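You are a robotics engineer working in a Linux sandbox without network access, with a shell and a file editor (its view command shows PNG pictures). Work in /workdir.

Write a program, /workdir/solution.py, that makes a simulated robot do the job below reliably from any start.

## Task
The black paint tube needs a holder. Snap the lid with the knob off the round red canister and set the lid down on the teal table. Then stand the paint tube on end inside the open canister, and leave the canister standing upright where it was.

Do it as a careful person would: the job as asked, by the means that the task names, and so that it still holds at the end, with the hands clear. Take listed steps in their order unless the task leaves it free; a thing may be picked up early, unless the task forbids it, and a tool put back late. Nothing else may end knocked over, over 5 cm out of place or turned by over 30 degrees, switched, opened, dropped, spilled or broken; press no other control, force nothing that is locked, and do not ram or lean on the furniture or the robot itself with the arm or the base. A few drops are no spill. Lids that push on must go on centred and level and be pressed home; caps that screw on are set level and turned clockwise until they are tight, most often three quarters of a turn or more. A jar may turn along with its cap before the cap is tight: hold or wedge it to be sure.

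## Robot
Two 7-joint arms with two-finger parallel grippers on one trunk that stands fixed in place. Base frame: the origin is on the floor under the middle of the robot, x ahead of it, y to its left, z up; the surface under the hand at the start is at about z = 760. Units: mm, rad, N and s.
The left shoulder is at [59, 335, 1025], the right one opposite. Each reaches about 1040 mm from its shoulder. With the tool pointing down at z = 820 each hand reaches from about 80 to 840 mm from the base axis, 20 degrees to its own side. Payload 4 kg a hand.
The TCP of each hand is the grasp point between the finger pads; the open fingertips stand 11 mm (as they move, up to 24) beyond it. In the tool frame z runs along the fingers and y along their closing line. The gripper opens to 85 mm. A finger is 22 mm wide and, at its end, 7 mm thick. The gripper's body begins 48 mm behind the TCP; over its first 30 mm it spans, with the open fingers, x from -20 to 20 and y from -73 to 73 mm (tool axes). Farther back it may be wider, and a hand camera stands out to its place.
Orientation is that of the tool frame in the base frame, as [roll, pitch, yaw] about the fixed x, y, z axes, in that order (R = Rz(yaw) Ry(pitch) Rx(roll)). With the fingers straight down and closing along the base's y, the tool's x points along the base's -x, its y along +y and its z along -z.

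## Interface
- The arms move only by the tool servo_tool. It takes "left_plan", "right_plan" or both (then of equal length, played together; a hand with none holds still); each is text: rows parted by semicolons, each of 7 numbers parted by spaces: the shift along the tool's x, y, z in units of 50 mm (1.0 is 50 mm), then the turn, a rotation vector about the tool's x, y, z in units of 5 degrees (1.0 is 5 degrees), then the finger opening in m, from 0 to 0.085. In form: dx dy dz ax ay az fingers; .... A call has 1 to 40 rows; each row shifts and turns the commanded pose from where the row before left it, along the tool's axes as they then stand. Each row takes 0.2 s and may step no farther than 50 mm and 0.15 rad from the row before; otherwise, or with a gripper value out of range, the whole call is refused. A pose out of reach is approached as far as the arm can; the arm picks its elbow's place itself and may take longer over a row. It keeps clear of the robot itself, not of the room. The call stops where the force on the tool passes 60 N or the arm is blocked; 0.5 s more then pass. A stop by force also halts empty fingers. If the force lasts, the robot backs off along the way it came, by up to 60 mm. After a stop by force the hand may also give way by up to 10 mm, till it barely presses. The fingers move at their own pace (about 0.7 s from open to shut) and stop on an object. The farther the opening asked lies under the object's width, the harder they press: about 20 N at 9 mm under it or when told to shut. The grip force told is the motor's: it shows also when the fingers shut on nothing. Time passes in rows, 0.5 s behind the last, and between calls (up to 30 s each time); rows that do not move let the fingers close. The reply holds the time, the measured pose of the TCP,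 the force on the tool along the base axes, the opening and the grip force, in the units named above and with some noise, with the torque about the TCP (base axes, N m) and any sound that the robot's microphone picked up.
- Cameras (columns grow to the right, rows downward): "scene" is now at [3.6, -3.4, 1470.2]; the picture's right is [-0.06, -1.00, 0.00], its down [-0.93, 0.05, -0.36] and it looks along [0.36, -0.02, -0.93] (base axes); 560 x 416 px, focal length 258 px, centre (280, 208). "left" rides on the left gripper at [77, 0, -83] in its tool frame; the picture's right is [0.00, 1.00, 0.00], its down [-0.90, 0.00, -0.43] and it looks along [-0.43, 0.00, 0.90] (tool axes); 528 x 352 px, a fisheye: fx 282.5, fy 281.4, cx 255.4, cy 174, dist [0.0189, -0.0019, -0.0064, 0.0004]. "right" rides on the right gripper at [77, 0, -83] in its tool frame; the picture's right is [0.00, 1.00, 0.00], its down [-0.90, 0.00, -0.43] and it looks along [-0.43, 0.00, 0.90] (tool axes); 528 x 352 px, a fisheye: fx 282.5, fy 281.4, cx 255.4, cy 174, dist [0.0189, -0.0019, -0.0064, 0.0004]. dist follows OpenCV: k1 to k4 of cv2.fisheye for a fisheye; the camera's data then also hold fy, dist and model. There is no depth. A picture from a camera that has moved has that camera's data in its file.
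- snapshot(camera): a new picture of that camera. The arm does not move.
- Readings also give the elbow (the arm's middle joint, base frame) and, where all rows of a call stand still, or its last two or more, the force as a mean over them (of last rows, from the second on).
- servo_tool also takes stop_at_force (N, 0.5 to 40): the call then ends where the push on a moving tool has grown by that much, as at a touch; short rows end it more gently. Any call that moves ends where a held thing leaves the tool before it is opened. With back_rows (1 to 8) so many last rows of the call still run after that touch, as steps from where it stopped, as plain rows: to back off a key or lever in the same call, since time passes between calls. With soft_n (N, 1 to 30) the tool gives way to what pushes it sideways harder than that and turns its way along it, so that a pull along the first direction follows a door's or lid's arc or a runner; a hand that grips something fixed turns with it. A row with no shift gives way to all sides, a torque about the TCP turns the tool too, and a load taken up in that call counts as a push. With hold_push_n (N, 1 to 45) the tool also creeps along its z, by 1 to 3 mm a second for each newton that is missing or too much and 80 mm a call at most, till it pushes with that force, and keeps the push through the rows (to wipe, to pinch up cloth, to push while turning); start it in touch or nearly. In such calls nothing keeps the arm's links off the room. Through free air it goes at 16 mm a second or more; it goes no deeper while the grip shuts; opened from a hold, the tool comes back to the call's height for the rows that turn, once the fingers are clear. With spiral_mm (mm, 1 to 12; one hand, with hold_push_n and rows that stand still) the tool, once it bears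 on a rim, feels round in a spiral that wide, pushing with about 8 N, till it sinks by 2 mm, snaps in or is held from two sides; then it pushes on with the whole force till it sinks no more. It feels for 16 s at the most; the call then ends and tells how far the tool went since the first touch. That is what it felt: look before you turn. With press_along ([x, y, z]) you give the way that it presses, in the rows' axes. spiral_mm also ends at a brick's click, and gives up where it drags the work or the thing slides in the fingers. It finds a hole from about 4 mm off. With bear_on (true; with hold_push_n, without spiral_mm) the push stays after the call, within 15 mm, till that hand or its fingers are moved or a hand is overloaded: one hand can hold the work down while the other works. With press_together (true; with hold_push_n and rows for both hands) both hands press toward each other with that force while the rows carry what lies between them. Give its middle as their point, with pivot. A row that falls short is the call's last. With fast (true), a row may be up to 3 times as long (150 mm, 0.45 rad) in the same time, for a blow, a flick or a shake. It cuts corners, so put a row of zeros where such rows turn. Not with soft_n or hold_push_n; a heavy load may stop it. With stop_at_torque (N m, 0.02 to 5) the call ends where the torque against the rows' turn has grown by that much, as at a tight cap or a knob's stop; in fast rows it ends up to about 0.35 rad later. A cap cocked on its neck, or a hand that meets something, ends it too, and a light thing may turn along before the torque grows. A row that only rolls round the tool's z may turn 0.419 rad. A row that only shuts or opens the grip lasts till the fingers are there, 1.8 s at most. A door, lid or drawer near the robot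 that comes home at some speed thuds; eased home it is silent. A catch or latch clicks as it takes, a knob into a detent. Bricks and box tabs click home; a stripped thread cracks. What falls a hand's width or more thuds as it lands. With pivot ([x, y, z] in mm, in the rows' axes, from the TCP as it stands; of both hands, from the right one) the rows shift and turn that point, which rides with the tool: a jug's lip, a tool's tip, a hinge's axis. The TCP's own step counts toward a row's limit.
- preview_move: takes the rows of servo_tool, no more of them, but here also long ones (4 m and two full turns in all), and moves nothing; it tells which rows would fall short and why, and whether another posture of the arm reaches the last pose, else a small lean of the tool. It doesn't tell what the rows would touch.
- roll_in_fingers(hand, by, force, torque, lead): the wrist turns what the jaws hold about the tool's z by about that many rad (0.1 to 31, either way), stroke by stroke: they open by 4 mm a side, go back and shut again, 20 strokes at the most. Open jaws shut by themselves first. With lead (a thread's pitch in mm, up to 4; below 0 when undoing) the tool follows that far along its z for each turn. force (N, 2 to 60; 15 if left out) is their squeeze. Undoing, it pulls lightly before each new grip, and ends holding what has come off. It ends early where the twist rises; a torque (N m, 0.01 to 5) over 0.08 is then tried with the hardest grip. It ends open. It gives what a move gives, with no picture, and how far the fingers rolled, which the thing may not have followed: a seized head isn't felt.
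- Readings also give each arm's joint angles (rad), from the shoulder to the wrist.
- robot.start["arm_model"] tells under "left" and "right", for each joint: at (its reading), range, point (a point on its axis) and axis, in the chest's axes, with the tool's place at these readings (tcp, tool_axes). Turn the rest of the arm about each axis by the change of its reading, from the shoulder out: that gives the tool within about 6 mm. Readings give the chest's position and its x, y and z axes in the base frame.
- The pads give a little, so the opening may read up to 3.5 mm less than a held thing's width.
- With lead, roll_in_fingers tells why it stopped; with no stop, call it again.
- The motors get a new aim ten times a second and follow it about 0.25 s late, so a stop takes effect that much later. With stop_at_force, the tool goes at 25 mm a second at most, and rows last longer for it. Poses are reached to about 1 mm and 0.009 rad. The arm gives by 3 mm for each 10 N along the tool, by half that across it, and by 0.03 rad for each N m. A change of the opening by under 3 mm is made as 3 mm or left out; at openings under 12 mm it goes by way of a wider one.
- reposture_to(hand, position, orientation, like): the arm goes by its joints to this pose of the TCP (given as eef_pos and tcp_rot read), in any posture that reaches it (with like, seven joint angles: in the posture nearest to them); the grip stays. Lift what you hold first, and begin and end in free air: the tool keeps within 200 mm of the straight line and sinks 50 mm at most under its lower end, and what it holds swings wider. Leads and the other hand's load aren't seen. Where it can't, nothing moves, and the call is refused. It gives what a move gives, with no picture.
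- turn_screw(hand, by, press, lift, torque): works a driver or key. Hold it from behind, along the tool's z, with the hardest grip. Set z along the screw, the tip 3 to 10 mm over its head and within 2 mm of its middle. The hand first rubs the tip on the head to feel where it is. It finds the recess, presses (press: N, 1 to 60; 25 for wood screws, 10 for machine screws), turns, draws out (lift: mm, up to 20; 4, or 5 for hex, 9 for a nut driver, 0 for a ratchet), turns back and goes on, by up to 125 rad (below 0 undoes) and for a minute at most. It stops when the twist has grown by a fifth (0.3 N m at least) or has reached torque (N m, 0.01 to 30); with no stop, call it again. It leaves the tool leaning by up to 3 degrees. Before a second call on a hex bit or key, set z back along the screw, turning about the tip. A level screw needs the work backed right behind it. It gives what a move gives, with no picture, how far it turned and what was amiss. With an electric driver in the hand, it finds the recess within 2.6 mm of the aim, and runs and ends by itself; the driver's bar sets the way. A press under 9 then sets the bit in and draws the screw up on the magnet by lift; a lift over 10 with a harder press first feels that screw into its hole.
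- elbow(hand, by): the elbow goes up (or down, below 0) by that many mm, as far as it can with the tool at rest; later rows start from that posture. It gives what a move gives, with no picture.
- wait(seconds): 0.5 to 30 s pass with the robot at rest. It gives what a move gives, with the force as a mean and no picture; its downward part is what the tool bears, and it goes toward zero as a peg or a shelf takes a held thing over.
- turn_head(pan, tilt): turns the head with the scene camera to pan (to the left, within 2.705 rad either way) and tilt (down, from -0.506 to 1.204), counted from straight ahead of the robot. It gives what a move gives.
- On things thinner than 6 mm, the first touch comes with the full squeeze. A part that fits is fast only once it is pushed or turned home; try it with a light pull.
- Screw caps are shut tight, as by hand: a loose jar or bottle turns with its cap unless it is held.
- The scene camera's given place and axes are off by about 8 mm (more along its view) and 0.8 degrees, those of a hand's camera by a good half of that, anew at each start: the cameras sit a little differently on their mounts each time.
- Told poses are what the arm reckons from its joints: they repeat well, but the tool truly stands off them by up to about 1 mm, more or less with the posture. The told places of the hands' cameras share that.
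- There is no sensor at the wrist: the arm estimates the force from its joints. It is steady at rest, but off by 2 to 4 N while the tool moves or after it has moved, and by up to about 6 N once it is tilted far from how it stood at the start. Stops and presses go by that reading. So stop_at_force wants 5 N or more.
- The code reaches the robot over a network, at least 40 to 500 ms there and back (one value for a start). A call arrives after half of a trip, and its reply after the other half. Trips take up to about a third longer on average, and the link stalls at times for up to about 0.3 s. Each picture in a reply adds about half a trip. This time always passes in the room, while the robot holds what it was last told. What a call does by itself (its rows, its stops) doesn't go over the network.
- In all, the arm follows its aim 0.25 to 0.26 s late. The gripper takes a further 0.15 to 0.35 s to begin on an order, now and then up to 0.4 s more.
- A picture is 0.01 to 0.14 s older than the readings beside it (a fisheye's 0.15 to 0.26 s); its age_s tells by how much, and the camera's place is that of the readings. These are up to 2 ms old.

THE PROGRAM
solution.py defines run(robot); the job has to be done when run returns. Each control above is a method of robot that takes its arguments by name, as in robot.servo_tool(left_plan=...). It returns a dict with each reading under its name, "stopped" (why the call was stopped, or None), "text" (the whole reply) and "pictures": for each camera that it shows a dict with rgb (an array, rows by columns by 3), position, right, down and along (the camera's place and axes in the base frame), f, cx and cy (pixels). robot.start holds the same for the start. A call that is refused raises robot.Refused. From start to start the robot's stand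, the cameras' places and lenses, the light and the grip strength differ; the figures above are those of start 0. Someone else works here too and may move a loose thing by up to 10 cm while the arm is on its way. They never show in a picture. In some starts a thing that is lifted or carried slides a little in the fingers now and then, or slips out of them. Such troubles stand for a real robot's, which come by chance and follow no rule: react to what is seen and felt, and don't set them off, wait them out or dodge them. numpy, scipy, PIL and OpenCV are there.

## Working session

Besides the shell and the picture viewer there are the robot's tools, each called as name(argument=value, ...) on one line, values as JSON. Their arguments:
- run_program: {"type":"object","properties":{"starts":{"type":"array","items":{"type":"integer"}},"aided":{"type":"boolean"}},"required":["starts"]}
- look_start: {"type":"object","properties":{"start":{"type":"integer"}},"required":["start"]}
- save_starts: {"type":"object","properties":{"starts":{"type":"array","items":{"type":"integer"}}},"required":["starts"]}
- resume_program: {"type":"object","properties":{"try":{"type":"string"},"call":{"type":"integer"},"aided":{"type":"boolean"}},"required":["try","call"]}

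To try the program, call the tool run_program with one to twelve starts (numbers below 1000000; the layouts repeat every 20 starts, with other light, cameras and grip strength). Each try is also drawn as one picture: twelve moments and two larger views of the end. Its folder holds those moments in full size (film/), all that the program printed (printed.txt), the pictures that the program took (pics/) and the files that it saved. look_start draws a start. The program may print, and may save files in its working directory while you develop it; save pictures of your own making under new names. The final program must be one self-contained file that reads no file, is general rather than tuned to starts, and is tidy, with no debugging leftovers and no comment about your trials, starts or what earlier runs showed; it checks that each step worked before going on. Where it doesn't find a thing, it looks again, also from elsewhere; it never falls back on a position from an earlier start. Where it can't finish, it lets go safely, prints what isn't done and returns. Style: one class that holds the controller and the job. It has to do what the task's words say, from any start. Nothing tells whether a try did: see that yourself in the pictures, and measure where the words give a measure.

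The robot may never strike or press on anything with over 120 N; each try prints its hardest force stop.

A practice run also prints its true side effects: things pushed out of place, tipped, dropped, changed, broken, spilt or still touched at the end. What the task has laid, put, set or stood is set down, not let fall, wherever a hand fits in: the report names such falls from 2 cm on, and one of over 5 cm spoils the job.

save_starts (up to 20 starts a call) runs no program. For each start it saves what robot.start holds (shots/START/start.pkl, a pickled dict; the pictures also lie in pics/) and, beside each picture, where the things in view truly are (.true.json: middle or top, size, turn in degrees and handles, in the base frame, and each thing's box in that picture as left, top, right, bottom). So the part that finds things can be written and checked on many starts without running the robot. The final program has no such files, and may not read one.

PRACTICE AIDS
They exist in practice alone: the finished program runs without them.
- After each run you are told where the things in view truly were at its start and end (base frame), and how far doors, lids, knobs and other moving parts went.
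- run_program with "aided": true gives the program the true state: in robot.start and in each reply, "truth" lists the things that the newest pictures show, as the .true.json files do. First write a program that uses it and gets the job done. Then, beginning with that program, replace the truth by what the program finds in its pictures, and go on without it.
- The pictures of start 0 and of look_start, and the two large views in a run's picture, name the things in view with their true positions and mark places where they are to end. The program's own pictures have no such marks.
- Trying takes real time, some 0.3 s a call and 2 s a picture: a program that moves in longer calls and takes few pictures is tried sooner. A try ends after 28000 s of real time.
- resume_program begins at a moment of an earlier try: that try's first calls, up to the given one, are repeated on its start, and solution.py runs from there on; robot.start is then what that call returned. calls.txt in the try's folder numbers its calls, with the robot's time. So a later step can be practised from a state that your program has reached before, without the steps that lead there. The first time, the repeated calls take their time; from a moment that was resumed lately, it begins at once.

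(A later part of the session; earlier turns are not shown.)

```bash
cd /workdir; sed -n 1,420p dev/job.py
```

```text
"""Take the lid off the red canister, set it on the table and stand the paint tube in the canister.

The left arm does the work and sees through its hand camera. A thing is found by fitting the
outline of its model to the picture. Poses are 4 x 4 matrices in the base frame, lengths are in mm.
A step that goes wrong raises RuntimeError; the hand then lets go safely and the step starts anew.
"""
from itertools import product

import cv2
import numpy as np
from scipy.optimize import least_squares
from scipy.spatial.transform import Rotation


class Job:
    TABLE = 760.0
    UP = np.array([0.0, 0.0, 1.0])
    ATTEMPTS = 6

    # Models, as rings of (place on the axis, offset along x, radius along x, radius along y).
    CANISTER = [(0, 0, 43, 43), (80, 0, 43, 43)]
    LID = [(0, 0, 45.5, 45.5), (11, 0, 45.5, 45.5), (14, 0, 43.5, 43.5), (26, 0, 8, 8)]
    TUBE = [(-69.3, -14.5, 1, 18), (-10, -6, 9.5, 17.3), (42, 0, 14.8, 15.2), (68, 1, 13, 13)]
    OVERTURNED_TUBE = [(-69.3, -14.5, 1, 18), (-10, -7.5, 9.5, 17.3), (42, 0, 14.8, 15.2),
                       (68, 5.8, 13, 13)]
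    FLOOR = 4.0          # over the canister's foot: its floor,
    SEAT = 66.0          # the edge of the lid when it is on,
    RIM = 80.0           # and its rim
    SKIRT = 6.5          # over the lid's edge: the middle of its skirt,
    KNOB = 39.0          # its knob,
    KNOB_TOP = 44.0      # the knob's top,
    KNOB_GRIP = 49.0     # and the TCP when the fingertips reach the lid's dome
    CAP = np.array([0.0, 0.0, 69.5])       # points of the tube: z runs to the cap, x is its top
    BLOB = np.array([10.5, 0.0, 42.0])     # the dried green paint behind the cap
    WAIST = np.array([1.0, 0.0, -27.5])    # where the fingers hold it, clear of the canister's rim
    TUBE_GRIP_DIP = np.radians(65)         # between the fingers and the tube
    HAND_SIDE = np.array([0.26, 0.97, 0.0])    # where the hand is, seen from the standing tube

    OPEN = 85.0
    REACH = 760.0
    SHOULDER = np.array([59.0, 335.0])
    FAR_LOOK = 320.0     # the TCP's height over the table when it looks for a thing
    TURNING_HEIGHT = 250.0
    LOOKOUTS = [(350, 100), (350, -120), (520, 0), (520, 220), (330, 320)]
    LOOKOUT_RANGE = (300, -160), (560, 350)
    POSTURE = [-0.25, 0.4, -1.05, 1.5, 0.35, 1.45, 2.3]
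    RIGHT_HAND_PARKED = (370.0, -460.0, 1200.0)
    MAP_PITCH = 4.0

    def __init__(self, robot):
        self.robot = robot
        self.state = robot.start
        self.troubles = (RuntimeError, ValueError, cv2.error, robot.Refused)
        self.opening = {"left": self.OPEN, "right": self.OPEN}
        self.canister_model = self.solid(self.CANISTER)
        self.lid_model = self.solid(self.LID)
        self.skirt_model = self.solid(self.LID[:-1]) - self.SKIRT * self.UP
        self.closed_model = np.vstack([self.canister_model, self.lid_model + self.SEAT * self.UP])
        self.tube_model = self.solid(self.TUBE)
        self.overturned_tube_model = self.solid(self.OVERTURNED_TUBE)
        self.map = np.dstack(np.meshgrid(np.arange(100, 850, self.MAP_PITCH),
                                         np.arange(-520, 600, self.MAP_PITCH), indexing="ij"))
        self.mount = np.eye(4)   # takes the hand camera, in the tool frame, to where it truly sits
        self.views = []          # the last two pictures
        self.bare = None         # on the map: 1 where the table is bare, 0 where it is not
        self.canister = None     # the middle of the canister's foot
        self.handled = set()     # the things that have been in the hand
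        self.picked_at = None    # the hand's pose when it took what it now holds
        self.hold = None         # the held thing's pose in the tool frame
        self.held_width = 0.0

    # ------------------------------------------------------------------ the job

    def run(self):
        """The tube's step looks for itself whether the canister is open, so it is tried even if
        a lid that has fallen could not be set down anew."""
        steps = {"setting the lid on the table": self.remove_lid,
                 "standing the paint tube in the canister": self.stand_tube}
        ready = self.persist(self.get_ready)
        undone = [name for name, step in steps.items() if not (ready and self.persist(step))]
        if undone:
            print(f"Not done: {'; '.join(undone)}.")
        else:
            print("Done: the lid lies on the table and the paint tube stands in the canister.")

    def persist(self, step):
        for _ in range(self.ATTEMPTS):
            try:
                step()
                return True
            except self.troubles as trouble:
                print(f"Setback: {trouble}")
                self.let_go()
        return False

    def let_go(self):
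        """Put what the hand holds back where it was taken, and lift the hand clear."""
        try:
            if self.hold is not None:
                self.rise(210)
                self.travel(self.shifted(self.picked_at, 40 * self.UP))
        except self.troubles as trouble:
            print(f"Setback while putting back: {trouble}")
        try:
            if self.hold is not None:
                self.move(self.at_height(self.hand(), 20), step=6, touch=6)
                self.release()
            self.rise(210)
        except self.troubles as trouble:
            print(f"Setback while letting go: {trouble}")

    def get_ready(self):
        right = self.hand("right")
        for place in ([*right[:2, 3], self.RIGHT_HAND_PARKED[2]], self.RIGHT_HAND_PARKED):
            if self.play(self.rows(self.pose(place, right[:3, :3]), side="right"), side="right"):
                raise RuntimeError("the right arm could not be moved out of the way")
        self.mount = self.search("outline of the fingers", self.see_fingertips)

    def remove_lid(self):
        lid, spot = self.find_lid_and_spot()
        if self.is_hemmed_in(lid):
            print("The lid is left where it fell on the table: the hand has no room there.")
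            return
        self.take_lid(lid)
        if self.is_on_table(lid):
            lid = self.set_lid_down(self.draw_lid_clear(spot), over=0)
        else:
            lid = self.set_lid_down(spot, over=self.RIM)
        lid = self.home_in("lid", lid, self.see_lid,
                           lambda seen: self.over(seen[:3, 3], self.KNOB_GRIP))
        if not self.is_on_table(lid):
            raise RuntimeError("the lid is not seen lying on the table")

    def find_lid_and_spot(self):
        """Map the table from over the lid, again if a close look finds the lid elsewhere."""
        lid = self.search("lid", self.see_lid, self.canister)
        for _ in range(self.ATTEMPTS):
            if self.canister is None or self.is_seated(lid):
                self.canister = self.under(lid)
            place = lid[:3, 3]
            spot = self.search("free spot", lambda view: self.see_free_spot(view, lid), place)
            if not self.is_hemmed_in(lid):
                lid = self.home_in("lid", lid, self.see_lid, self.lid_grip)
            if np.linalg.norm(lid[:3, 3] - place) < 30:
                return lid, spot
        raise RuntimeError("the lid does not stay in one place")

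    def take_lid(self, lid):
        if self.is_knob_up(lid):
            self.reach(self.lid_grip(lid), 50)
            self.confirm("lid", lid, self.see_knob, 6)
            self.grasp("lid", lid, 18.5, 25)
        else:
            self.reach(self.lid_grip(lid), 36)
            self.grasp("lid", lid, 0.6, 12)

    def draw_lid_clear(self, spot):
        """Take the held lid away from what it lies against, lest it lift an overhanging edge.
        Return the spot if the way there is bare, else the place that the lid has come to."""
        around = self.under(self.hand() @ self.hold) + self.disc(range(50, 90, 10))
        away = min(self.disc([20]), key=lambda away: self.share_not_bare(around + away))
        self.move(self.shifted(self.hand(), away + 5 * self.UP), step=5)
        here = (self.hand() + self.hand() @ self.hold)[:2, 3] / 2
        way = np.linspace(here, spot, 8)[:, None] + self.disc([60])[:, :2]
        return spot if self.share_not_bare(np.vstack(way)) < 0.03 else here

    def set_lid_down(self, spot, over):
        """Carry the lid over that height to the spot, and lower it until it touches."""
        def holding(place, height):
            return self.pose([*place, self.TABLE + height], self.picked_at[:3, :3])

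        lid, start = self.hand() @ self.hold, self.hand()[:2, 3]
        hang = self.KNOB_GRIP + (0 if self.is_knob_up(lid) else 20)
        end = spot + (start - lid[:2, 3]) / 2
        aside = start + (end - start) * 105 / max(np.linalg.norm(end - start), 105)
        clear = max(over + hang + 19, self.height(self.hand()) + 30)
        self.move(holding(start, clear), step=8)
        self.move(holding(aside, clear), step=25)
        touched = (self.move(holding(end, hang + 25), step=10, touch=8)
                   or self.move(holding(end, self.KNOB_GRIP - 12), step=3, touch=6))
        if not touched or self.height(self.hand()) > hang + 22:
            raise RuntimeError("the lid did not come down on the table")
        lid = self.hand() @ self.hold
        self.release()
        return lid

    def stand_tube(self):
        if "paint tube" in self.handled and self.tube_is_in_canister():
            return
        self.find_canister()
        tube = self.take_tube()
        if self.lies_awkwardly(tube):
            self.turn_tube(tube)
            self.take_tube()
        self.upend_tube()
        self.put_tube_in()
        self.move(self.hand() @ self.pose([0, 0, -80]))
        if not self.tube_is_in_canister():
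            raise RuntimeError("the paint tube is not seen standing in the canister")

    def take_tube(self):
        """Pick the tube up and tell how it lay."""
        tube = self.search("paint tube", self.see_lying_tube)
        tube = self.search("paint tube", self.see_lying_tube, tube[:3, 3])
        tube = self.home_in("paint tube", tube, self.see_lying_tube, self.tube_grip)
        self.reach(self.tube_grip(tube), 60)
        self.confirm("paint tube", tube, self.see_lying_tube, 7)
        self.grasp("paint tube", tube, 28, 42)
        self.move(self.shifted(self.hand(), 30 * self.UP), step=10)
        return tube

    def turn_tube(self, tube):
        """Lay the held tube down again, turned to suit the slanted grip."""
        ways = [self.lying([*tube[:2, 3], heading]) for heading in (-0.3, -1.1, 0.4, -1.8)]
        goal = min(ways, key=self.lies_awkwardly) @ np.linalg.inv(self.hold)
        self.swing(self.shifted(goal, 30 * self.UP), self.WAIST)
        if not self.move(self.shifted(goal, -10 * self.UP), step=3, touch=6):
            raise RuntimeError("the paint tube did not come down on the table")
        self.release()

    def upend_tube(self):
        """Turn the held tube cap down, over the place where it lay."""
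        cap = self.apply(self.hand() @ self.hold, self.CAP)
        self.swing(self.holding_tube(cap[2] - self.TABLE, cap), self.CAP)

    def put_tube_in(self):
        """Lower the held tube, plumb and cap first, until it stands on the canister's floor."""
        for _ in range(self.ATTEMPTS):
            if not self.enter_canister():
                self.find_canister()
                continue
            self.move(self.holding_tube(self.FLOOR + 10))
            if self.move(self.holding_tube(self.FLOOR - 12), step=2, touch=5):
                self.measure_hold()
                if self.turn_between(self.hand(), self.holding_tube(self.FLOOR)) < 0.06:
                    self.release()
                    return
        raise RuntimeError("the paint tube could not be brought down in the canister")

    def enter_canister(self):
        """Bring the held tube's cap into the canister; tell whether the canister was there."""
        self.travel(self.holding_tube(self.RIM + 30, self.canister - 100 * self.HAND_SIDE))
        self.measure_hold()
        self.move(self.holding_tube(self.RIM + 25), step=25)
        if not self.canister_is_below(self.measure_hold()):
            return False
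        self.move(self.holding_tube(self.RIM + 25))
        touched = self.move(self.holding_tube(self.FLOOR + 15), step=5, touch=8)
        return not touched and self.canister_is_below(self.measure_hold())

    def find_canister(self):
        self.canister = self.search("open canister", self.see_canister, self.canister)

    def tube_is_in_canister(self):
        tube = self.on_end(self.canister, self.FLOOR)
        for back in (80, 220):
            self.travel(self.at_height(self.tube_grip(tube) @ self.pose([0, 0, -back]), 200))
            if self.see_standing_tube(self.look(), tube) is not None:
                return True
        return False

    # ------------------------------------------------------------------ poses of things and grips

    def is_knob_up(self, lid):
        return lid[2, 2] > 0

    def is_seated(self, lid):
        return self.is_knob_up(lid) and abs(self.height(lid) - self.SEAT) < 8

    def is_on_table(self, lid):
        lowest = self.apply(lid, np.vstack([self.lid_model, self.KNOB_TOP * self.UP]))[:, 2].min()
        ring = lid[:3, 3] + self.disc([65])
        return lowest < self.TABLE + 8 and self.share_not_bare(ring) < 0.65

    def is_hemmed_in(self, lid):
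        return self.is_on_table(lid) and self.crowding(self.lid_grip(lid)) > 0.03

    def crowding(self, grip):
        """How much of the table under the gripper is taken by other things."""
        outline = self.box(np.arange(-24, 25, 4), np.arange(-68, 69, 4), (0,))
        return self.share_not_bare(self.apply(grip, outline))

    def share_not_bare(self, points):
        cells = (points[None, :, :2] - self.map[0, 0]) / self.MAP_PITCH
        return np.mean(self.sample(self.bare, cells[..., ::-1]) < 0.1)

    def lid_grip(self, lid):
        """The hand's pose for holding the lid, turned to where it has most room: by the knob or,
        if that is underneath, by the skirt where it is plumb."""
        grips = []
        for yaw in np.radians(np.arange(-30, 150, 10)):
            back = [-np.cos(yaw), -np.sin(yaw), 0]
            if self.is_knob_up(lid):
                knob = self.apply(lid, self.KNOB_GRIP * self.UP)
                grips.append((self.pose(knob, self.axes(-lid[:3, 2], back)), 0.02 * abs(yaw)))
                continue
            axes = self.axes(-self.UP, back)
            across = self.axes(lid[:3, 2], axes[:, 1])[:, 0]
            grips += [(self.pose(lid[:3, 3] + side * across + 13.5 * self.UP, axes),
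                       0.02 * abs(yaw) + 5 * across[2] ** 2) for side in (-44.5, 44.5)]
        if self.is_seated(lid):
            return min(grips, key=lambda grip: grip[1])[0]
        return min(grips, key=lambda grip: grip[1] + self.crowding(grip[0]))[0]

    def lies_awkwardly(self, tube):
        """Whether the slanted grip would be out of reach or run the camera into the canister."""
        towards = self.SHOULDER - tube[:2, 3]
        camera = self.apply(tube, np.array([0, 0, -140]))
        return (tube[:2, 2] @ towards > 0.05 * np.linalg.norm(towards)
                or np.linalg.norm(camera - self.canister) < 100)

    def tube_grip(self, tube):
        """The hand's pose for holding the tube: slanted, so that the hand is clear of the table
        when the tube lies and clear of the canister when it stands; straight down if it lies
        awkwardly."""
        dip, back = (np.pi / 2, 8.5) if self.lies_awkwardly(tube) else (self.TUBE_GRIP_DIP, 12.5)
        axes = self.axes([-np.sin(dip), 0, np.cos(dip)], [0, 0, -1])
        return tube @ self.pose(self.WAIST - back * axes[:, 2], axes)

    def holding_tube(self, height, place=None):
        """The hand's pose that has the held tube plumb over the canister. Over another place
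        the tube leans, so that it would come to lie on the table if it slipped."""
        if place is None:
            return self.on_end(self.canister, height) @ np.linalg.inv(self.hold)
        return self.on_end(place, height, lean=0.4) @ np.linalg.inv(self.hold)

    def lying(self, place):
        """The tube's pose when it lies on the table at (x, y, heading of its cap)."""
        x, y, heading = place
        axes = self.axes([np.cos(heading), np.sin(heading), 0], self.UP)
        return self.pose([x, y, self.TABLE + 15], axes)

    def on_end(self, place, height, lean=0.015):
        """The tube's pose with its cap that high over the place, by default balanced on it."""
        axes = self.axes(lean * self.HAND_SIDE - self.UP, self.HAND_SIDE)
        return self.pose([place[0], place[1], self.TABLE + height] - axes @ self.CAP, axes)

    # ------------------------------------------------------------------ getting hold of things

    def search(self, name, see, near=None):
        """Look down from over the place where the thing was last, then from elsewhere."""
        for place in ([] if near is None else [near]) + self.LOOKOUTS:
            self.reposture(self.over(np.clip(place[:2], *self.LOOKOUT_RANGE), self.FAR_LOOK))
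            found = see(self.look())
            if found is not None:
                return found
        raise RuntimeError(f"the {name} was not found")

    def home_in(self, name, thing, see, grip):
        """Hover over the thing until a close look agrees with the one before; return its pose."""
        for _ in range(self.ATTEMPTS):
            self.travel(self.shifted(grip(thing), 80 * self.UP))
            seen = see(self.look(), thing)
            if seen is None:
                seen = self.search(name, see, thing[:3, 3])
            elif self.apart(grip(seen), grip(thing)) < 18:
                return seen
            thing = seen
        raise RuntimeError(f"the {name} could not be made out from close by")

    def reach(self, grip, opening):
        self.opening["left"] = opening
        self.move(self.shifted(grip, 45 * self.UP))
        if self.move(grip, step=5, touch=8):
            raise RuntimeError("the fingers met something on their way down")

    def confirm(self, name, thing, see, leeway):
        seen = see(self.look(), thing)
        if seen is None or self.apart(seen, thing) > leeway:
            raise RuntimeError(f"the {name} is not between the fingers")

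    def grasp(self, name, thing, narrowest, widest):
        self.set_fingers(0.0)
        self.held_width = self.state["left_finger_gap"]
        if not narrowest < self.held_width < widest:
            self.release()
            raise RuntimeError(f"the fingers did not close on the {name}")
        self.handled.add(name)
        self.picked_at, self.hold = self.hand(), np.linalg.inv(self.hand()) @ thing

    def release(self):
        self.hold = None
        self.set_fingers(min(self.held_width + 24, self.OPEN))

    def check_load(self, stopped):
        if self.hold is None:
            return
        if stopped:
            self.state = self.robot.wait(seconds=0.5)
        if self.state["left_finger_gap"] < self.held_width / 3:
            self.release()
            raise RuntimeError("what the hand held has slipped out")

    # ------------------------------------------------------------------ moving

    def hand(self, side="left"):
        turn = Rotation.from_euler("xyz", self.state[f"{side}_tcp_rot"])
        return self.pose(self.state[f"{side}_eef_pos"], turn.as_matrix())

    def rows(self, goal, step=40.0, side="left", pivot=np.zeros(3)):
        """Rows to the goal that take the pivot, a point in the tool frame, straight there."""
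        change = np.linalg.inv(self.hand(side) @ self.pose(pivot)) @ goal @ self.pose(pivot)
        shift, turn = change[:3, 3], Rotation.from_matrix(change[:3, :3]).as_rotvec()
        count = 1 + int(max(np.linalg.norm(shift) / step, np.linalg.norm(turn) / 0.1))
        way = [self.pose(share * shift, Rotation.from_rotvec(share * turn).as_matrix())
               @ self.pose(-pivot) for share in np.linspace(0, 1, count + 1)]
        rows = [[*(np.linalg.inv(before) @ after)[:3, 3] / 50, *np.degrees(turn) / count / 5,
                 self.opening[side] / 1000] for before, after in zip(way, way[1:])]
        return [" ".join(f"{value:.5f}" for value in row) for row in rows]

    def play(self, rows, side="left", **options):
        """Run the rows; tell why they were stopped, if they were."""
        for first in range(0, len(rows), 40):
            plan = {f"{side}_plan": "; ".join(rows[first:first + 40])}
            self.state = self.robot.servo_tool(**plan, **options)
            if self.state["stopped"]:
                return self.state["stopped"]
        return None

    def move(self, goal, step=40.0, touch=None, pivot=np.zeros(3)):
```

```bash
cd /workdir; sed -n 420,905p dev/job.py
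```

```text
    def move(self, goal, step=40.0, touch=None, pivot=np.zeros(3)):
        """Go straight to the goal. With touch (N), stop at a contact and tell if there was one."""
        rows = self.rows(goal, step, pivot=pivot)
        stopped = self.play(rows, **({"stop_at_force": touch} if touch else {}))
        self.check_load(stopped)
        if stopped and not touch:
            raise RuntimeError(f"the arm was stopped: {stopped}")
        if not stopped and np.linalg.norm(self.hand()[:3, 3] - goal[:3, 3]) > 12:
            raise RuntimeError("the arm fell short of a pose")
        return bool(stopped)

    def swing(self, goal, point):
        """Turn the held thing about a point of it, staying low so that a slip does no harm.
        Only if the joints do not allow that, go high over the table."""
        pivot = self.apply(self.hold, point)
        plan = "; ".join(self.rows(goal, pivot=pivot))
        if "fall short" in self.robot.preview_move(left_plan=plan)["text"]:
            self.travel(goal)
        else:
            self.move(goal, pivot=pivot)

    def rise(self, height):
        if self.height(self.hand()) < height - 5:
            self.move(self.at_height(self.hand(), height))

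    def travel(self, goal):
        """Go to the goal over the things on the table, opening an empty hand once it is clear."""
        if self.turn_between(self.hand(), goal) > 0.7:
            self.reposture(self.at_height(goal, self.TURNING_HEIGHT))
        height = max(190, self.height(goal))
        self.rise(height)
        if self.hold is None:
            self.opening["left"] = self.OPEN
        self.move(self.at_height(goal, height))
        if self.height(goal) < height:
            self.move(goal)

    def reposture(self, goal):
        """Go by the joints, high over the table, ending in the arm's usual elbow-up posture.
        If the robot finds no way there, it is asked again."""
        self.rise(self.TURNING_HEIGHT)
        if self.hold is None and self.opening["left"] < self.OPEN:
            self.set_fingers(self.OPEN)
        angles = Rotation.from_matrix(goal[:3, :3]).as_euler("xyz")
        yaw = (np.arctan2(-goal[1, 0], -goal[0, 0]) + 1.4) % (2 * np.pi) - 1.4
        posture = [*self.POSTURE[:6], float(np.clip(self.POSTURE[6] - yaw, -3, 3))]
        for attempts_left in reversed(range(self.ATTEMPTS)):
            try:
                self.state = self.robot.reposture_to(hand="left", position=goal[:3, 3].tolist(),
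                                                     orientation=angles.tolist(), like=posture)
                break
            except self.robot.Refused:
                if not attempts_left:
                    raise
        self.check_load(self.state["stopped"])
        if self.state["stopped"]:
            raise RuntimeError(f"the arm was stopped: {self.state['stopped']}")

    def set_fingers(self, opening):
        self.opening["left"] = opening
        self.play([f"0 0 0 0 0 0 {opening / 1000:.5f}"] * 3)

    # ------------------------------------------------------------------ finding things

    def look(self):
        """A picture from the left hand, with the camera's place corrected and the hand masked."""
        view = dict(self.robot.snapshot(camera="left")["pictures"]["left"])
        view["hand"] = self.hand()
        told = self.pose(view["position"], np.column_stack([view["right"], view["down"],
                                                            view["along"]]))
        camera = view["hand"] @ self.mount @ np.linalg.inv(view["hand"]) @ told
        view["position"], view["axes"] = camera[:3, 3], camera[:3, :3]
        red, green, blue = cv2.split(cv2.GaussianBlur(view["rgb"].astype(np.float32), (0, 0), 0.7))
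        view["red"] = np.clip((red - green) / (red + green + 30), -0.15, 0.2)
        view["yellow"] = (green - blue) / (green + blue + 30)
        view["green"] = np.minimum(view["yellow"], -1.5 * view["red"])
        view["dark"] = -np.log(np.maximum(red, green) + 30)
        view["whole"] = view["clear"] = np.pad(np.ones_like(red[2:-2, 2:-2]), 2)
        gripper = self.gripper(self.state["left_finger_gap"])
        view = self.masked(view, [self.apply(view["hand"], part) for part in gripper])
        self.views = self.views[-1:] + [view]
        return view

    def see_fingertips(self, view):
        """The camera's shift, and its roll about the line to the TCP, by the open fingers."""
        half = self.OPEN / 2
        pads = [self.box((-9.6, 9.6), (s * half, s * (half + 7.6)), (-26, 11)) for s in (-1, 1)]
        links = [np.vstack([self.box((-8, 16), (s * 46, s * 60), (2,)),
                            self.box((-8, 20), (s * 46, s * 80), (-30,))]) for s in (-1, 1)]
        links.append(self.box((-25, 15), (-60, 60), (-20, -35)))
        view = dict(view, clear=view["whole"])
        line = self.apply(np.linalg.inv(view["hand"]), view["position"])

        def mount(x):
            roll = np.radians(x[3]) * line / np.linalg.norm(line)
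            return self.pose(x[:3], Rotation.from_rotvec(roll).as_matrix())

        def seen(x, parts):
            return [self.apply(view["hand"] @ np.linalg.inv(mount(x)), part) for part in parts]

        for shift in sorted(self.box((0, -8, 8), (0, -5, 5), (0, -9, 9)), key=np.linalg.norm):
            x = np.append(shift, 0)
            for reach in (16, 12, 6, 3, 3):
                x, trust = self.fit([self.masked(view, seen(x, links))], "dark", x, (reach,),
                                    lambda x: seen(x, pads), lambda x: x[3:], in_view=0.2)
            if trust > 0.88 and np.linalg.norm(x[:3]) < 25 and abs(x[3]) < 1.5:
                return mount(x)
        return None

    def gripper(self, gap):
        """Convex parts that cover the fingers and their links, in the tool frame."""
        half, tip = gap / 2, 11 + 12.5 * np.sqrt(max(0.0, 1 - (gap / self.OPEN) ** 2))
        parts = []
        for s in (-1, 1):
            pad = self.box((-12, 12), (s * (half - 1.5), s * (half + 9)), (tip + 2, tip - 38))
            parts.append(np.vstack([pad, self.box((-12, 14), (s * (half + 16),), (tip - 10,)),
                                    self.box((-12, 20), (s * (half + 25),), (-35,))]))
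            parts.append(self.box((-12, 20), (s * (half + 5), s * 80), (tip - 32, -48)))
        return parts

    def see_lid(self, view, last=None):
        """The lid's pose: the middle of its edge, with z toward the knob."""
        lid = self.see_level_lid(view)
        return self.see_fallen_lid(view, last) if lid is None and "lid" in self.handled else lid

    def see_level_lid(self, view):
        best, best_trust = None, 0.65
        for model, edge in ((self.closed_model, self.SEAT), (self.lid_model, 0.0)):
            for x, y, _ in self.candidates(view, "red", edge + 10, 0, 43):
                place, _ = self.fit([view], "red", (x, y), (12, 6),
                                    lambda x: [model + [*x, self.TABLE]])
                foot, trust = self.fit([view], "red", (*place, self.TABLE), (6, 3, 3),
                                       lambda x: [model + x], lambda x: [0.1 * (x[2] - self.TABLE)])
                distance = view["position"][2] - self.TABLE - edge
                if abs(foot[2] - self.TABLE) < (distance / 80) ** 2:
                    foot = np.append(place, self.TABLE)
                if trust > best_trust and self.TABLE <= foot[2] < self.TABLE + 25:
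                    lid = self.see_knob(view, self.pose(foot + edge * self.UP))
                    if lid is not None:
                        best, best_trust = lid, trust
        return best

    def see_fallen_lid(self, view, last):
        """A lid that lies askew or on its knob. One picture leaves its tilt in doubt, so the
        one before is fitted with it."""
        def lying(x):
            return self.pose(x[:3], Rotation.from_rotvec([*np.radians(x[3:]), 0]).as_matrix())

        places = [(x, y, self.TABLE + height) for height in (30, self.RIM)
                  for x, y, _ in self.candidates(view, "red", height, 0, 38)]
        if last is not None:
            places.append(last[:3, 3])
        best, best_trust = None, 0.75
        for place in places:
            for tilt in ((25, 0), (-25, 0), (0, 25), (0, -25)):
                x, trust = self.fit(self.views, "red", (*place, *tilt), (16, 8, 3, 3),
                                    lambda x: [self.apply(lying(x), self.skirt_model)], in_view=0.6)
                face = self.apply(lying(x), 0.6 * self.skirt_model)[None]
                red = max(np.median(self.sample(each["red"], self.project(each, face)))
                          for each in self.views)
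                if trust > best_trust and red > 0.15 and 0 < self.height(lying(x)) < self.RIM + 40:
                    best, best_trust = lying(x), trust
        if best is None:
            return None
        edge = self.pose(-self.SKIRT * self.UP)
        lid = self.see_knob(view, best @ edge)
        return best @ np.diag([1, -1, -1, 1]) @ edge if lid is None else lid

    def see_knob(self, view, lid):
        """The lid's pose, centred on the wooden knob that is seen near its middle."""
        offsets = np.dstack(np.meshgrid(np.arange(-24.0, 25), np.arange(-24.0, 25), [self.KNOB]))
        pixels = self.project(view, self.apply(lid, offsets))
        yellow, red = self.sample(view["yellow"], pixels), self.sample(view["red"], pixels)
        wood = (yellow > np.median(yellow) + 0.06) & (red > 0.02)
        count, labels, stats, _ = cv2.connectedComponentsWithStats(wood.astype(np.uint8))
        if count < 2:
            return None
        label = 1 + stats[1:, cv2.CC_STAT_AREA].argmax()
        _, _, width, length, area = stats[label]
        if area < 150 or max(width, length) > 34:
            return None
        return lid @ self.pose(offsets[labels == label].mean(0) - self.KNOB * self.UP)

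    def see_canister(self, view):
        """The middle of the foot of the open, upright canister."""
        guesses = [(x, y) for x, y, _ in self.candidates(view, "red", self.SEAT, 0, 43)]
        if self.canister is not None:
            guesses.append(self.canister[:2])
        if self.hold is not None:
            view = self.masked(view, [self.apply(view["hand"] @ self.hold, 1.1 * self.tube_model)])
        best, best_trust = None, 0.6
        for guess in guesses:
            place, trust = self.fit([view], "red", guess, (12, 6, 3, 3),
                                    lambda x: [self.canister_model + [*x, self.TABLE]])
            foot = np.append(place, self.TABLE)
            lidless = all(self.see_knob(view, self.pose(foot + edge * self.UP)) is None
                          for edge in (0, self.SEAT))
            if trust > best_trust and lidless:
                best, best_trust = foot, trust
        return best

    def canister_is_below(self, view):
        """Whether, past the held tube, the canister's inside is seen where it should be."""
        view = self.masked(view, [self.apply(view["hand"] @ self.hold, 1.15 * self.tube_model)])
        inside = self.canister + 40 * self.UP + self.disc(range(6, 40, 4))
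        pixels = self.project(view, inside[None])
        red = self.sample(view["red"], pixels)[self.sample(view["clear"], pixels) > 0.99]
        return len(red) > 10 and (red > -0.045).mean() > 0.8

    def see_free_spot(self, view, lid):
        """The place near the canister with the most bare, smooth teal table around it."""
        light = np.log(cv2.GaussianBlur(view["rgb"][..., 0].astype(np.float32), (0, 0), 1) + 30)
        grain = np.abs(light - cv2.GaussianBlur(light, (0, 0), 2.5))
        bare = (view["red"] < -0.015) * view["clear"] * np.maximum(1 - grain / 0.05, 0)
        if not self.is_seated(lid):
            under_lid = self.silhouette(view, self.apply(lid, 1.2 * self.lid_model))
            cv2.fillConvexPoly(bare, under_lid, 0.8)
        self.bare = self.from_above(view, bare, 0)
        room = cv2.GaussianBlur(self.bare, (0, 0), 50 / self.MAP_PITCH)
        distance = np.linalg.norm(self.map - self.canister[:2], axis=-1)
        spot = self.map[np.unravel_index(np.argmax(room - 0.0005 * distance), room.shape)]
        under = self.map[np.linalg.norm(self.map - spot, axis=-1) < 70]
        return spot if self.share_not_bare(under) < 0.03 else None

    def see_lying_tube(self, view, last=None):
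        bars = self.candidates(view, "dark", 10, 52, 17)
        guesses = [(x, y, heading + flip) for x, y, heading in bars for flip in (0, np.pi)]
        if last is not None:
            guesses = [guess for guess in guesses if np.linalg.norm(guess[:2] - last[:2, 3]) < 60]
            guesses.append((*last[:2, 3], np.arctan2(last[1, 2], last[0, 2])))
        models = [self.tube_model] + [self.overturned_tube_model] * ("paint tube" in self.handled)
        best, best_trust = None, 0.6 if last is None else 0.33
        for guess, model in product(guesses, models):
            x, trust = self.fit([view], "dark", guess, (12, 6, 3, 3),
                                lambda x: [self.apply(self.lying(x), model)])
            trust += self.tube_likeness(view, self.lying(x))
            if trust > best_trust:
                best, best_trust = self.lying(x), trust
        return best

    def tube_likeness(self, view, tube):
        """What colours add to the trust in a tube's outline: it has to be dark between lighter
        sides with little red about, and the green blob tells its ends apart."""
        zone = self.box((0,), np.arange(-28, 29, 4), np.arange(-55, 60, 5)).reshape(15, -1, 3)
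        strips = self.project(view, self.apply(tube, zone))
        dark = self.sample((view["dark"] + 6) * view["clear"], strips)
        contrast = np.percentile(dark[3:12], 75) - np.median(dark[[0, 1, -2, -1]])
        if contrast < 0.3 or np.mean(self.sample(view["red"], strips) > 0.15) > 0.14:
            return -1.0
        patch = self.BLOB + self.box((0,), np.arange(-8, 9, 2), np.arange(-16, 17, 2))
        green = self.sample(view["green"], self.project(view, self.apply(tube, patch[None])))
        return 0.15 if np.percentile(green, 85) > 0.04 else 0.0

    def measure_hold(self):
        """Look how the tube sits in the fingers, by its outline and its paint blob."""
        view = self.look()
        held = view["hand"] @ self.hold

        def slid(x):
            turn = Rotation.from_rotvec(np.radians(x[3:])).as_matrix()
            return held @ self.pose(self.WAIST + x[:3] - turn @ self.WAIST, turn)

        blob = self.see_blob(view, held)
        seen = view
        if blob is not None:
            seen = dict(view, clear=view["clear"].copy())
            cv2.circle(seen["clear"], blob.astype(int).tolist(), 32, 0, -1)

        def further(x):
            row = self.project(view, self.apply(slid(x), self.BLOB))[1]
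            return np.r_[0.3 * x, [0 if blob is None else row - blob[1]] * 20]

        x, trust = self.fit([seen], "dark", np.zeros(6), (24, 12, 6, 3, 3),
                            lambda x: [self.apply(slid(x), self.tube_model)], further, in_view=0.4)
        if trust > 0.5:
            self.hold = np.linalg.inv(view["hand"]) @ slid(x)
        return view

    def see_blob(self, view, tube):
        """The pixel in the middle of the green paint on the tube."""
        u, v = self.project(view, self.apply(tube, self.BLOB)).astype(int)
        window = np.s_[max(v - 30, 0):v + 16, max(u - 28, 0):u + 29]
        green = cv2.GaussianBlur(view["green"], (0, 0), 1)[window]
        if green.size == 0 or green.max() < 0.07:
            return None
        _, labels, stats, middles = cv2.connectedComponentsWithStats(
            (green > 0.7 * green.max()).astype(np.uint8))
        label = labels.flat[green.argmax()]
        if not 15 < stats[label, cv2.CC_STAT_AREA] < 500:
            return None
        return middles[label] + [window[1].start, window[0].start]

    def see_standing_tube(self, view, tube):
        cap = self.apply(tube, self.CAP)

        def standing(x):
            axes = Rotation.from_rotvec(np.radians(x[2:])).as_matrix() @ tube[:3, :3]
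            return self.pose(cap + [x[0], x[1], 0] - axes @ self.CAP, axes)

        best, best_trust = None, 0.5
        for lean in self.box((0, -12, 12), (0, -12, 12), (0,)):
            x, trust = self.fit([view], "dark", [0, 0, *lean], (24, 12, 6, 3, 3),
                                lambda x: [self.apply(standing(x), self.tube_model)],
                                lambda x: np.tile(x * [0.5, 0.5, 0, 0, 0.01], 20))
            if trust > best_trust:
                best, best_trust = standing(x), trust
        return best

    # ------------------------------------------------------------------ working with pictures

    def from_above(self, view, image, height):
        """The image laid out on the map, as if all that it shows were that high over the table."""
        points = np.dstack([self.map, np.full(self.map.shape[:2], self.TABLE + height)])
        return self.sample(image, self.project(view, points))

    def candidates(self, view, feature, height, half_length, radius):
        """(x, y, heading) of the few places where a disc or round-ended bar stands out most."""
        clear = self.from_above(view, view["clear"], height)
        values = self.from_above(view, view[feature], height) * clear
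        span = np.arange(-25, 26) * self.MAP_PITCH
        dx, dy = np.meshgrid(span, span, indexing="ij")
        headings = np.arange(0, np.pi, np.pi / 18 if half_length else np.pi)
        scores = []
        for heading in headings:
            along = np.abs(dx * np.cos(heading) + dy * np.sin(heading))
            across = dy * np.cos(heading) - dx * np.sin(heading)
            outside = np.hypot(np.maximum(along - half_length, 0), across) - radius
            ring, means = (outside > 8) & (outside < 26), []
            for zone in (outside < -3, ring & (across > 0), ring & (across < 0)):
                kernel = (zone / zone.sum()).astype(np.float32)
                seen = cv2.filter2D(clear, -1, kernel)
                means.append(cv2.filter2D(values, -1, kernel) / np.where(seen > 0.5, seen, np.nan))
            scores.append(np.nan_to_num(means[0] - np.maximum(means[1], means[2])))
        score, heading = np.max(scores, 0), headings[np.argmax(scores, 0)]
        score[np.linalg.norm(self.map, axis=-1) > self.REACH] = 0
        found = []
        while len(found) < (10 if half_length else 5) and score.max() > 0.1:
            best = np.unravel_index(score.argmax(), score.shape)
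            found.append((*self.map[best], heading[best]))
            score[np.linalg.norm(self.map - self.map[best], axis=-1) < 50] = 0
        return found

    def fit(self, views, feature, guess, reaches, parts, further=lambda x: [], in_view=0.8):
        """Adjust x until the outlines of the convex parts(x) lie on edges in all the views.

        There is a round for each reach; further(x) gives more residuals. Returns x and the share
        of the visible outline that lies on an edge, where at least in_view counts as visible.
        """
        x = np.array(guess, float)
        for reach in reaches:
            misses, found, visible = zip(*(self.edges(view, feature, parts(x), reach)
                                           for view in views))
            if np.mean(found, axis=1).min() < 0.15:
                return x, 0.0
            x = least_squares(
                lambda x: np.concatenate([miss(parts(x)) for miss in misses] + [further(x)]),
                x, loss="cauchy", f_scale=max(1.0, reach / 3), x_scale="jac", max_nfev=12).x
        return x, min((np.abs(miss(parts(x))) < 1.5).sum() / max(seen.sum(), in_view * len(seen))
                      for miss, seen in zip(misses, visible))

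    def edges(self, view, feature, parts, reach):
        """Look within reach (pixels) across the parts' outlines for where the feature falls off.

        Returns a function that tells by how much moved parts miss these edges, then which points
        of the outlines have an edge, and which are visible.
        """
        blends, pixels, normals = zip(*(self.outline(view, part) for part in parts))
        pixels, normals = np.vstack(pixels), np.vstack(normals)
        steps = np.arange(-reach - 1.5, reach + 1.6, 0.5)
        lines = pixels[:, None] + steps[:, None] * normals[:, None]
        values, clear = self.sample(view[feature], lines), self.sample(view["clear"], lines) > 0.99
        fall = (values[:, :-6] - values[:, 6:]) * (clear[:, :-6] & clear[:, 6:])
        near = np.abs(np.arange(fall.shape[1]) - fall.argmax(1)[:, None]) <= 4
        weights = np.maximum(fall - 0.6 * fall.max(1)[:, None], 0) * near + 1e-12
        edges = pixels + (weights @ steps[3:-3] / weights.sum(1))[:, None] * normals
        visible = clear[:, len(steps) // 2]
        found = visible & (fall.max(1) > {"red": 0.06, "dark": 0.2}[feature])

        def miss(moved):
            points = np.vstack([blend @ part for blend, part in zip(blends, moved)])
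            return ((self.project(view, points) - edges) * normals).sum(1)[found]

        return miss, found, visible

    def outline(self, view, part, count=120):
        """Points round the outline of a convex part: as blends of its points, as pixels, and the
        outward normals there."""
        rays = part - view["position"]
        rays = rays @ self.axes(rays.mean(0), view["axes"][:, 0])
        flat = (rays[:, :2] / np.maximum(rays[:, 2:], 1)).astype(np.float32)
        corners = cv2.convexHull(flat, returnPoints=False)[:, 0]
        corners = np.append(corners, corners[0])
        run = np.append(0, np.cumsum(np.linalg.norm(np.diff(flat[corners], axis=0), axis=1)))
        at = np.interp((np.arange(count) + 0.5) * run[-1] / count, run, np.arange(len(corners)))
        first, second = corners[at.astype(int)], corners[at.astype(int) + 1]
        blends = np.zeros((count, len(part)))
        blends[np.arange(count), first] = 1 - at % 1
        blends[np.arange(count), second] = at % 1
        pixels = self.project(view, blends @ part)
        ahead = self.project(view, blends @ part + 0.01 * (part[second] - part[first])) - pixels
        ahead /= np.linalg.norm(ahead, axis=1, keepdims=True) + 1e-12
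        return blends, pixels, ahead[:, ::-1] * [1, -1]

    def silhouette(self, view, part):
        return np.round(self.outline(view, part)[1]).astype(np.int32)

    def masked(self, view, parts):
        clear = view["clear"].copy()
        for part in parts:
            cv2.fillConvexPoly(clear, self.silhouette(view, part), 0)
        return dict(view, clear=clear)

    @staticmethod
    def project(view, points):
        x, y, z = np.moveaxis((points - view["position"]) @ view["axes"], -1, 0)
        radius = np.hypot(x, y) + 1e-9
        angle = np.minimum(np.arctan2(radius, z), 1.6)
        scale = angle * np.polyval([*view["dist"][::-1], 1.0], angle ** 2) / radius
        return np.stack([view["cx"] + view["f"] * x * scale,
                         view["cy"] + view["fy"] * y * scale], axis=-1)

    @staticmethod
    def sample(image, pixels):
        return cv2.remap(image, pixels.astype(np.float32), None, cv2.INTER_LINEAR)

    # ------------------------------------------------------------------ geometry

    def over(self, place, height):
        """The pose with the fingers straight down, that high over the place on the table."""
        return self.pose([place[0], place[1], self.TABLE + height], self.axes(-self.UP, [-1, 0, 0]))

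    def height(self, pose):
        return pose[2, 3] - self.TABLE

    def at_height(self, pose, height):
        return self.shifted(pose, (height - self.height(pose)) * self.UP)

    def shifted(self, pose, shift):
        return self.pose(shift) @ pose

    def under(self, pose):
        return self.at_height(pose, 0)[:3, 3]

    def disc(self, radii):
        return self.solid([(0, 0, radius, radius) for radius in radii])

    def apart(self, pose, other):
        """How far two poses lie from each other, within 70 mm along their axes."""
        ends = 70 * np.vstack([np.eye(3), -np.eye(3)])
        return np.linalg.norm(self.apply(pose, ends) - self.apply(other, ends), axis=1).max()

    @staticmethod
    def turn_between(pose, other):
        return Rotation.from_matrix(pose[:3, :3].T @ other[:3, :3]).magnitude()

    @staticmethod
    def pose(position, axes=np.eye(3)):
        pose = np.eye(4)
        pose[:3, :3], pose[:3, 3] = axes, position
        return pose

    @staticmethod
    def apply(pose, points):
        return points @ pose[:3, :3].T + pose[:3, 3]

    @staticmethod
    def axes(z, x):
        """The rotation with this z axis whose x axis is nearest to this x."""
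        z = np.asarray(z, float) / np.linalg.norm(z)
        y = np.cross(z, x)
        y /= np.linalg.norm(y)
        return np.column_stack([np.cross(y, z), y, z])

    @staticmethod
    def box(xs, ys, zs):
        return np.array([[x, y, z] for x in xs for y in ys for z in zs], float)

    @staticmethod
    def solid(rings):
        angles = np.linspace(0, 2 * np.pi, 36, endpoint=False)
        return np.array([[offset + x_radius * np.cos(angle), y_radius * np.sin(angle), z]
                         for z, offset, x_radius, y_radius in rings for angle in angles])


def run(robot):
    Job(robot).run()
```

```bash
cd /workdir; cat dev/log.py; echo ------; cat dev/x11.py; echo -----; cat dev/lg.sh; diff dev/job_v5.py dev/job.py
```

```text
class Logged(Job):
    def __init__(s, robot):
        super().__init__(robot)
        s.f=open('log.txt','w'); s.known={}; s.n=0
        np.set_printoptions(precision=1,suppress=True,linewidth=200)
        s.note(robot.start)
    def log(s,*a): print(*a,file=s.f,flush=True)
    def note(s,r):
        for t in r.get('truth',[]):
            if t['name'] in('canister','lid','paint tube','gift box','stapler'):
                v=np.array(t['centre']+[t['tilt'],t['yaw']]); o=s.known.get(t['name'])
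                if o is None or np.abs(o-v).max()>0.5:
                    s.log('      TRUE',t['name'],v); s.known[t['name']]=v
    def rep(s,what):
        ex=[l[:110] for l in s.state['text'].split('\n') if not l.startswith(('left_','right_','chest','head','clock','left joints','right joints'))]
        s.log(f"t={s.state['clock']:.1f}",what,s.hand()[:3,3],s.hand()[:3,2].round(2).tolist(),'gap',s.state['left_finger_gap'],'q',np.array(s.state['left_joint angles']),ex or '')
        s.note(s.state)
    def play(s,*a,**k):
        r=super().play(*a,**k); s.rep('play'); return r
    def reposture(s,*a,**k):
        try: return super().reposture(*a,**k)
        finally: s.rep('repo')
    def look(s):
        real=s.robot.snapshot
        class P:
            def snapshot(_,**k):
                r=real(**k); s.note(r); return r
        rb=s.robot; s.robot=P()
        try: v=super().look()
        finally: s.robot=rb
        s.n+=1; s.log('   look',s.n,'cal',s.mount[:3,3]); return v
    def measure_hold(s):
        h=s.hold; v=super().measure_hold(); P=v['hand']@s.hold
        s.log('   hold',P[:3,3],'lean',np.degrees(-P[:3,2]),'FAILED' if h is s.hold else ''); return v
    def canister_is_below(s,view):
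        r=super().canister_is_below(view)
        view = s.masked(view, [s.apply(view["hand"] @ s.hold, 1.1 * s.tube_model)])
        disc = s.solid([(40, 0, radius, radius) for radius in range(6, 40, 4)])
        pixels = s.project(view, (s.canister + disc)[None])
        red = s.sample(view["red"], pixels)[s.sample(view["clear"], pixels) > 0.99]
        s.log('   below',r,len(red),len(red) and np.percentile(red,[3,10,50]).round(3).tolist()); return r
    def take_lid(s,lid):
        g=s.lid_grip(lid); s.log('   take',g[:3,3],'yaw',round(np.degrees(np.arctan2(-g[1,0],-g[0,0]))),'crowd',round(s.crowding(g),3),'ontable',s.is_on_table(lid)); super().take_lid(lid)
    def see_free_spot(s,view,lid):
        r=super().see_free_spot(view,lid); cv2.imwrite(f'bare{s.n}.png',(255*s.bare[::-1,::-1]).astype(np.uint8)); s.log('   spot',r); return r
    def let_go(s):
        s.log('LETGO'); super().let_go()
def _wrap(n):
    def f(s,*a,**k):
        r=getattr(Job,n)(s,*a,**k)
        s.log('  ',n,r if r is None or r.ndim==1 else (r[:3,3],np.degrees(r[:3,2]),round(float(np.degrees(np.arctan2(r[1,2],r[0,2]))),1))); return r
    setattr(Logged,n,f)
for _n in('see_level_lid','see_fallen_lid','see_canister','see_lying_tube','see_standing_tube'): _wrap(_n)
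def run(robot):
    Logged(robot).run()
------
class X(Logged):
    """lets the tube go at chosen rows of its carry"""
    ATTEMPTS=8
    def __init__(s,robot):
        super().__init__(robot); s.left=None
        k=int(abs(robot.start['left_eef_pos'][0]*10)); s.todo=list(np.random.default_rng(k).permutation(ROWS)[:3])
    def upend_tube(s):
        s.left=s.N=s.todo.pop() if s.todo else None
        super().upend_tube()
    def play(s,rows,side='left',**o):
        if s.left is None or s.hold is None: return super().play(rows,side,**o)
        if len(rows)<s.left:
            s.left-=len(rows); return super().play(rows,side,**o)
        rows=rows[:s.left]; s.left=None
        rows=rows[:-1]+[r.rsplit(' ',1)[0]+' 0.045' for r in rows[-1:]]+['0 0 0 0 0 0 0.045']*3
        at=(s.hand()[:3,3]); super().play(rows,side); at=s.hand()[:3,3]-s.canister
        super().play(['0 0 0 0 0 0 0']*3); s.note(s.robot.snapshot(camera='scene'))
        k=s.known['paint tube'].copy(); k[:3]-=s.canister
        print('let go at row',s.N,'tcp',at.round(),'tube',k.round(),'t',round(s.state['clock']))
        return 'slip'
ROWS=[6,10,14,18,20,22,24,26,27,28,29]
def run(robot): X(robot).run()
-----
#!/bin/sh
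# compact log view: lg.sh RUN [from] [to]
sed -n "${2:-1},${3:-\$}p" /workdir/runs/$1/log.txt | grep -v ' look ' | sed 's/ q \[[^]]*\]//; s/array//g; s/stopped in row/row/; s/ (left hand)//; s/the force on the tool changed.*/force/' | tr -s ' ' | sed 's/\[ /[/g' | cut -c1-150
194a195
>         self.upend_tube()
215c216
<         self.travel(self.shifted(goal, 35 * self.UP))
---
>         self.swing(self.shifted(goal, 30 * self.UP), self.WAIST)
219a221,225
>     def upend_tube(self):
>         """Turn the held tube cap down, over the place where it lay."""
>         cap = self.apply(self.hand() @ self.hold, self.CAP)
>         self.swing(self.holding_tube(cap[2] - self.TABLE, cap), self.CAP)
> 
236c242
<         self.travel(self.holding_tube(self.RIM + 30, beyond=70))
---
>         self.travel(self.holding_tube(self.RIM + 30, self.canister - 100 * self.HAND_SIDE))
249c255
<         tube = self.plumb(self.canister, self.FLOOR)
---
>         tube = self.on_end(self.canister, self.FLOOR)
314,317c320,325
<     def holding_tube(self, height, beyond=0):
<         """The hand's pose that has the held tube plumb over the canister, or that far beyond."""
<         tube = self.plumb(self.canister - beyond * self.HAND_SIDE, height)
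<         return tube @ np.linalg.inv(self.hold)
---
>     def holding_tube(self, height, place=None):
>         """The hand's pose that has the held tube plumb over the canister. Over another place
>         the tube leans, so that it would come to lie on the table if it slipped."""
>         if place is None:
>             return self.on_end(self.canister, height) @ np.linalg.inv(self.hold)
>         return self.on_end(place, height, lean=0.4) @ np.linalg.inv(self.hold)
325,327c333,335
<     def plumb(self, place, height):
<         """The tube's pose when it is balanced on end, with its cap that high over the place."""
<         axes = self.axes(0.015 * self.HAND_SIDE - self.UP, self.HAND_SIDE)
---
>     def on_end(self, place, height, lean=0.015):
>         """The tube's pose with its cap that high over the place, by default balanced on it."""
>         axes = self.axes(lean * self.HAND_SIDE - self.UP, self.HAND_SIDE)
392,395c400,403
<     def rows(self, goal, step=40.0, side="left"):
<         start = self.hand(side)
<         shift = goal[:3, 3] - start[:3, 3]
<         turn = Rotation.from_matrix(start[:3, :3].T @ goal[:3, :3]).as_rotvec()
---
>     def rows(self, goal, step=40.0, side="left", pivot=np.zeros(3)):
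>         """Rows to the goal that take the pivot, a point in the tool frame, straight there."""
>         change = np.linalg.inv(self.hand(side) @ self.pose(pivot)) @ goal @ self.pose(pivot)
>         shift, turn = change[:3, 3], Rotation.from_matrix(change[:3, :3]).as_rotvec()
397,403c405,409
<         rows = []
<         for i in range(count):
<             axes = start[:3, :3] @ Rotation.from_rotvec(turn * i / count).as_matrix()
<             row = [*(shift @ axes / count / 50), *(np.degrees(turn) / count / 5),
<                    self.opening[side] / 1000]
<             rows.append(" ".join(f"{value:.5f}" for value in row))
<         return rows
---
>         way = [self.pose(share * shift, Rotation.from_rotvec(share * turn).as_matrix())
>                @ self.pose(-pivot) for share in np.linspace(0, 1, count + 1)]
>         rows = [[*(np.linalg.inv(before) @ after)[:3, 3] / 50, *np.degrees(turn) / count / 5,
>                  self.opening[side] / 1000] for before, after in zip(way, way[1:])]
>         return [" ".join(f"{value:.5f}" for value in row) for row in rows]
414c420
<     def move(self, goal, step=40.0, touch=None):
---
>     def move(self, goal, step=40.0, touch=None, pivot=np.zeros(3)):
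416c422,423
<         stopped = self.play(self.rows(goal, step), **({"stop_at_force": touch} if touch else {}))
---
>         rows = self.rows(goal, step, pivot=pivot)
>         stopped = self.play(rows, **({"stop_at_force": touch} if touch else {}))
423a431,440
>     def swing(self, goal, point):
>         """Turn the held thing about a point of it, staying low so that a slip does no harm.
>         Only if the joints do not allow that, go high over the table."""
>         pivot = self.apply(self.hold, point)
>         plan = "; ".join(self.rows(goal, pivot=pivot))
>         if "fall short" in self.robot.preview_move(left_plan=plan)["text"]:
>             self.travel(goal)
>         else:
>             self.move(goal, pivot=pivot)
> 
634c651
<         best, best_trust = None, 0.6 if last is None else 0.45
---
>         best, best_trust = None, 0.6 if last is None else 0.33
```

```bash
cd /workdir; cp dev/job_v5.py solution.py; ls runs | tail -8; for s in 122 128; do echo == $s; cat runs/066_start$s/printed.txt | cut -c1-260 | head -20; done; for s in 123 125; do echo == $s; cat runs/066_start$s/printed.txt | cut -c1-200| head -14; done
```

```text
065_start122
065_start123
065_start125
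065_start128
066_start122
066_start123
066_start125
066_start128
== 122
let go at row 20 tcp [  22. -298.  143.] tube [   6. -374.   15.    1. -104.] t 63
Setback: what the hand held has slipped out
Setback: it found no way there; nothing moved
Setback: it found no way there; nothing moved
Setback: it found no way there; nothing moved
Setback: it found no way there; nothing moved
Setback: it found no way there; nothing moved
Setback: it found no way there; nothing moved
Setback: it found no way there; nothing moved
Not done: standing the paint tube in the canister.
== 128
let go at row 10 tcp [ -49. -290.  110.] tube [ -46. -310.   15.    1. -164.] t 64
Setback: what the hand held has slipped out
Setback: the arm fell short of a pose
Setback: the arm fell short of a pose
Setback: the arm fell short of a pose
Setback: the arm fell short of a pose
Setback: the arm fell short of a pose
Setback: the arm fell short of a pose
Setback: the arm fell short of a pose
Not done: standing the paint tube in the canister.
== 123
let go at row 24 tcp [  -2. -229.  210.] tube [  -7. -223.   71.   84. -114.] t 77
Setback: what the hand held has slipped out
Setback: the paint tube could not be made out from close by
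Setback: the paint tube could not be made out from close by
Setback: the paint tube could not be made out from close by
Setback: the paint tube could not be made out from close by
Setback: the paint tube could not be made out from close by
Setback: the paint tube could not be made out from close by
Setback: the paint tube could not be made out from close by
Not done: standing the paint tube in the canister.
== 125
let go at row 10 tcp [ -49. -291.  110.] tube [ -54. -300.   15.    1. -158.] t 64
Setback: what the hand held has slipped out
let go at row 27 tcp [ -2. -12. 211.] tube [ -2. -18.  73.  90. -89.] t 114
Setback: what the hand held has slipped out
Setback: the paint tube was not found
Setback: the paint tube was not found
Setback: the paint tube was not found
Setback: the paint tube was not found
Setback: the paint tube was not found
Setback: the paint tube was not found
Not done: standing the paint tube in the canister.
```

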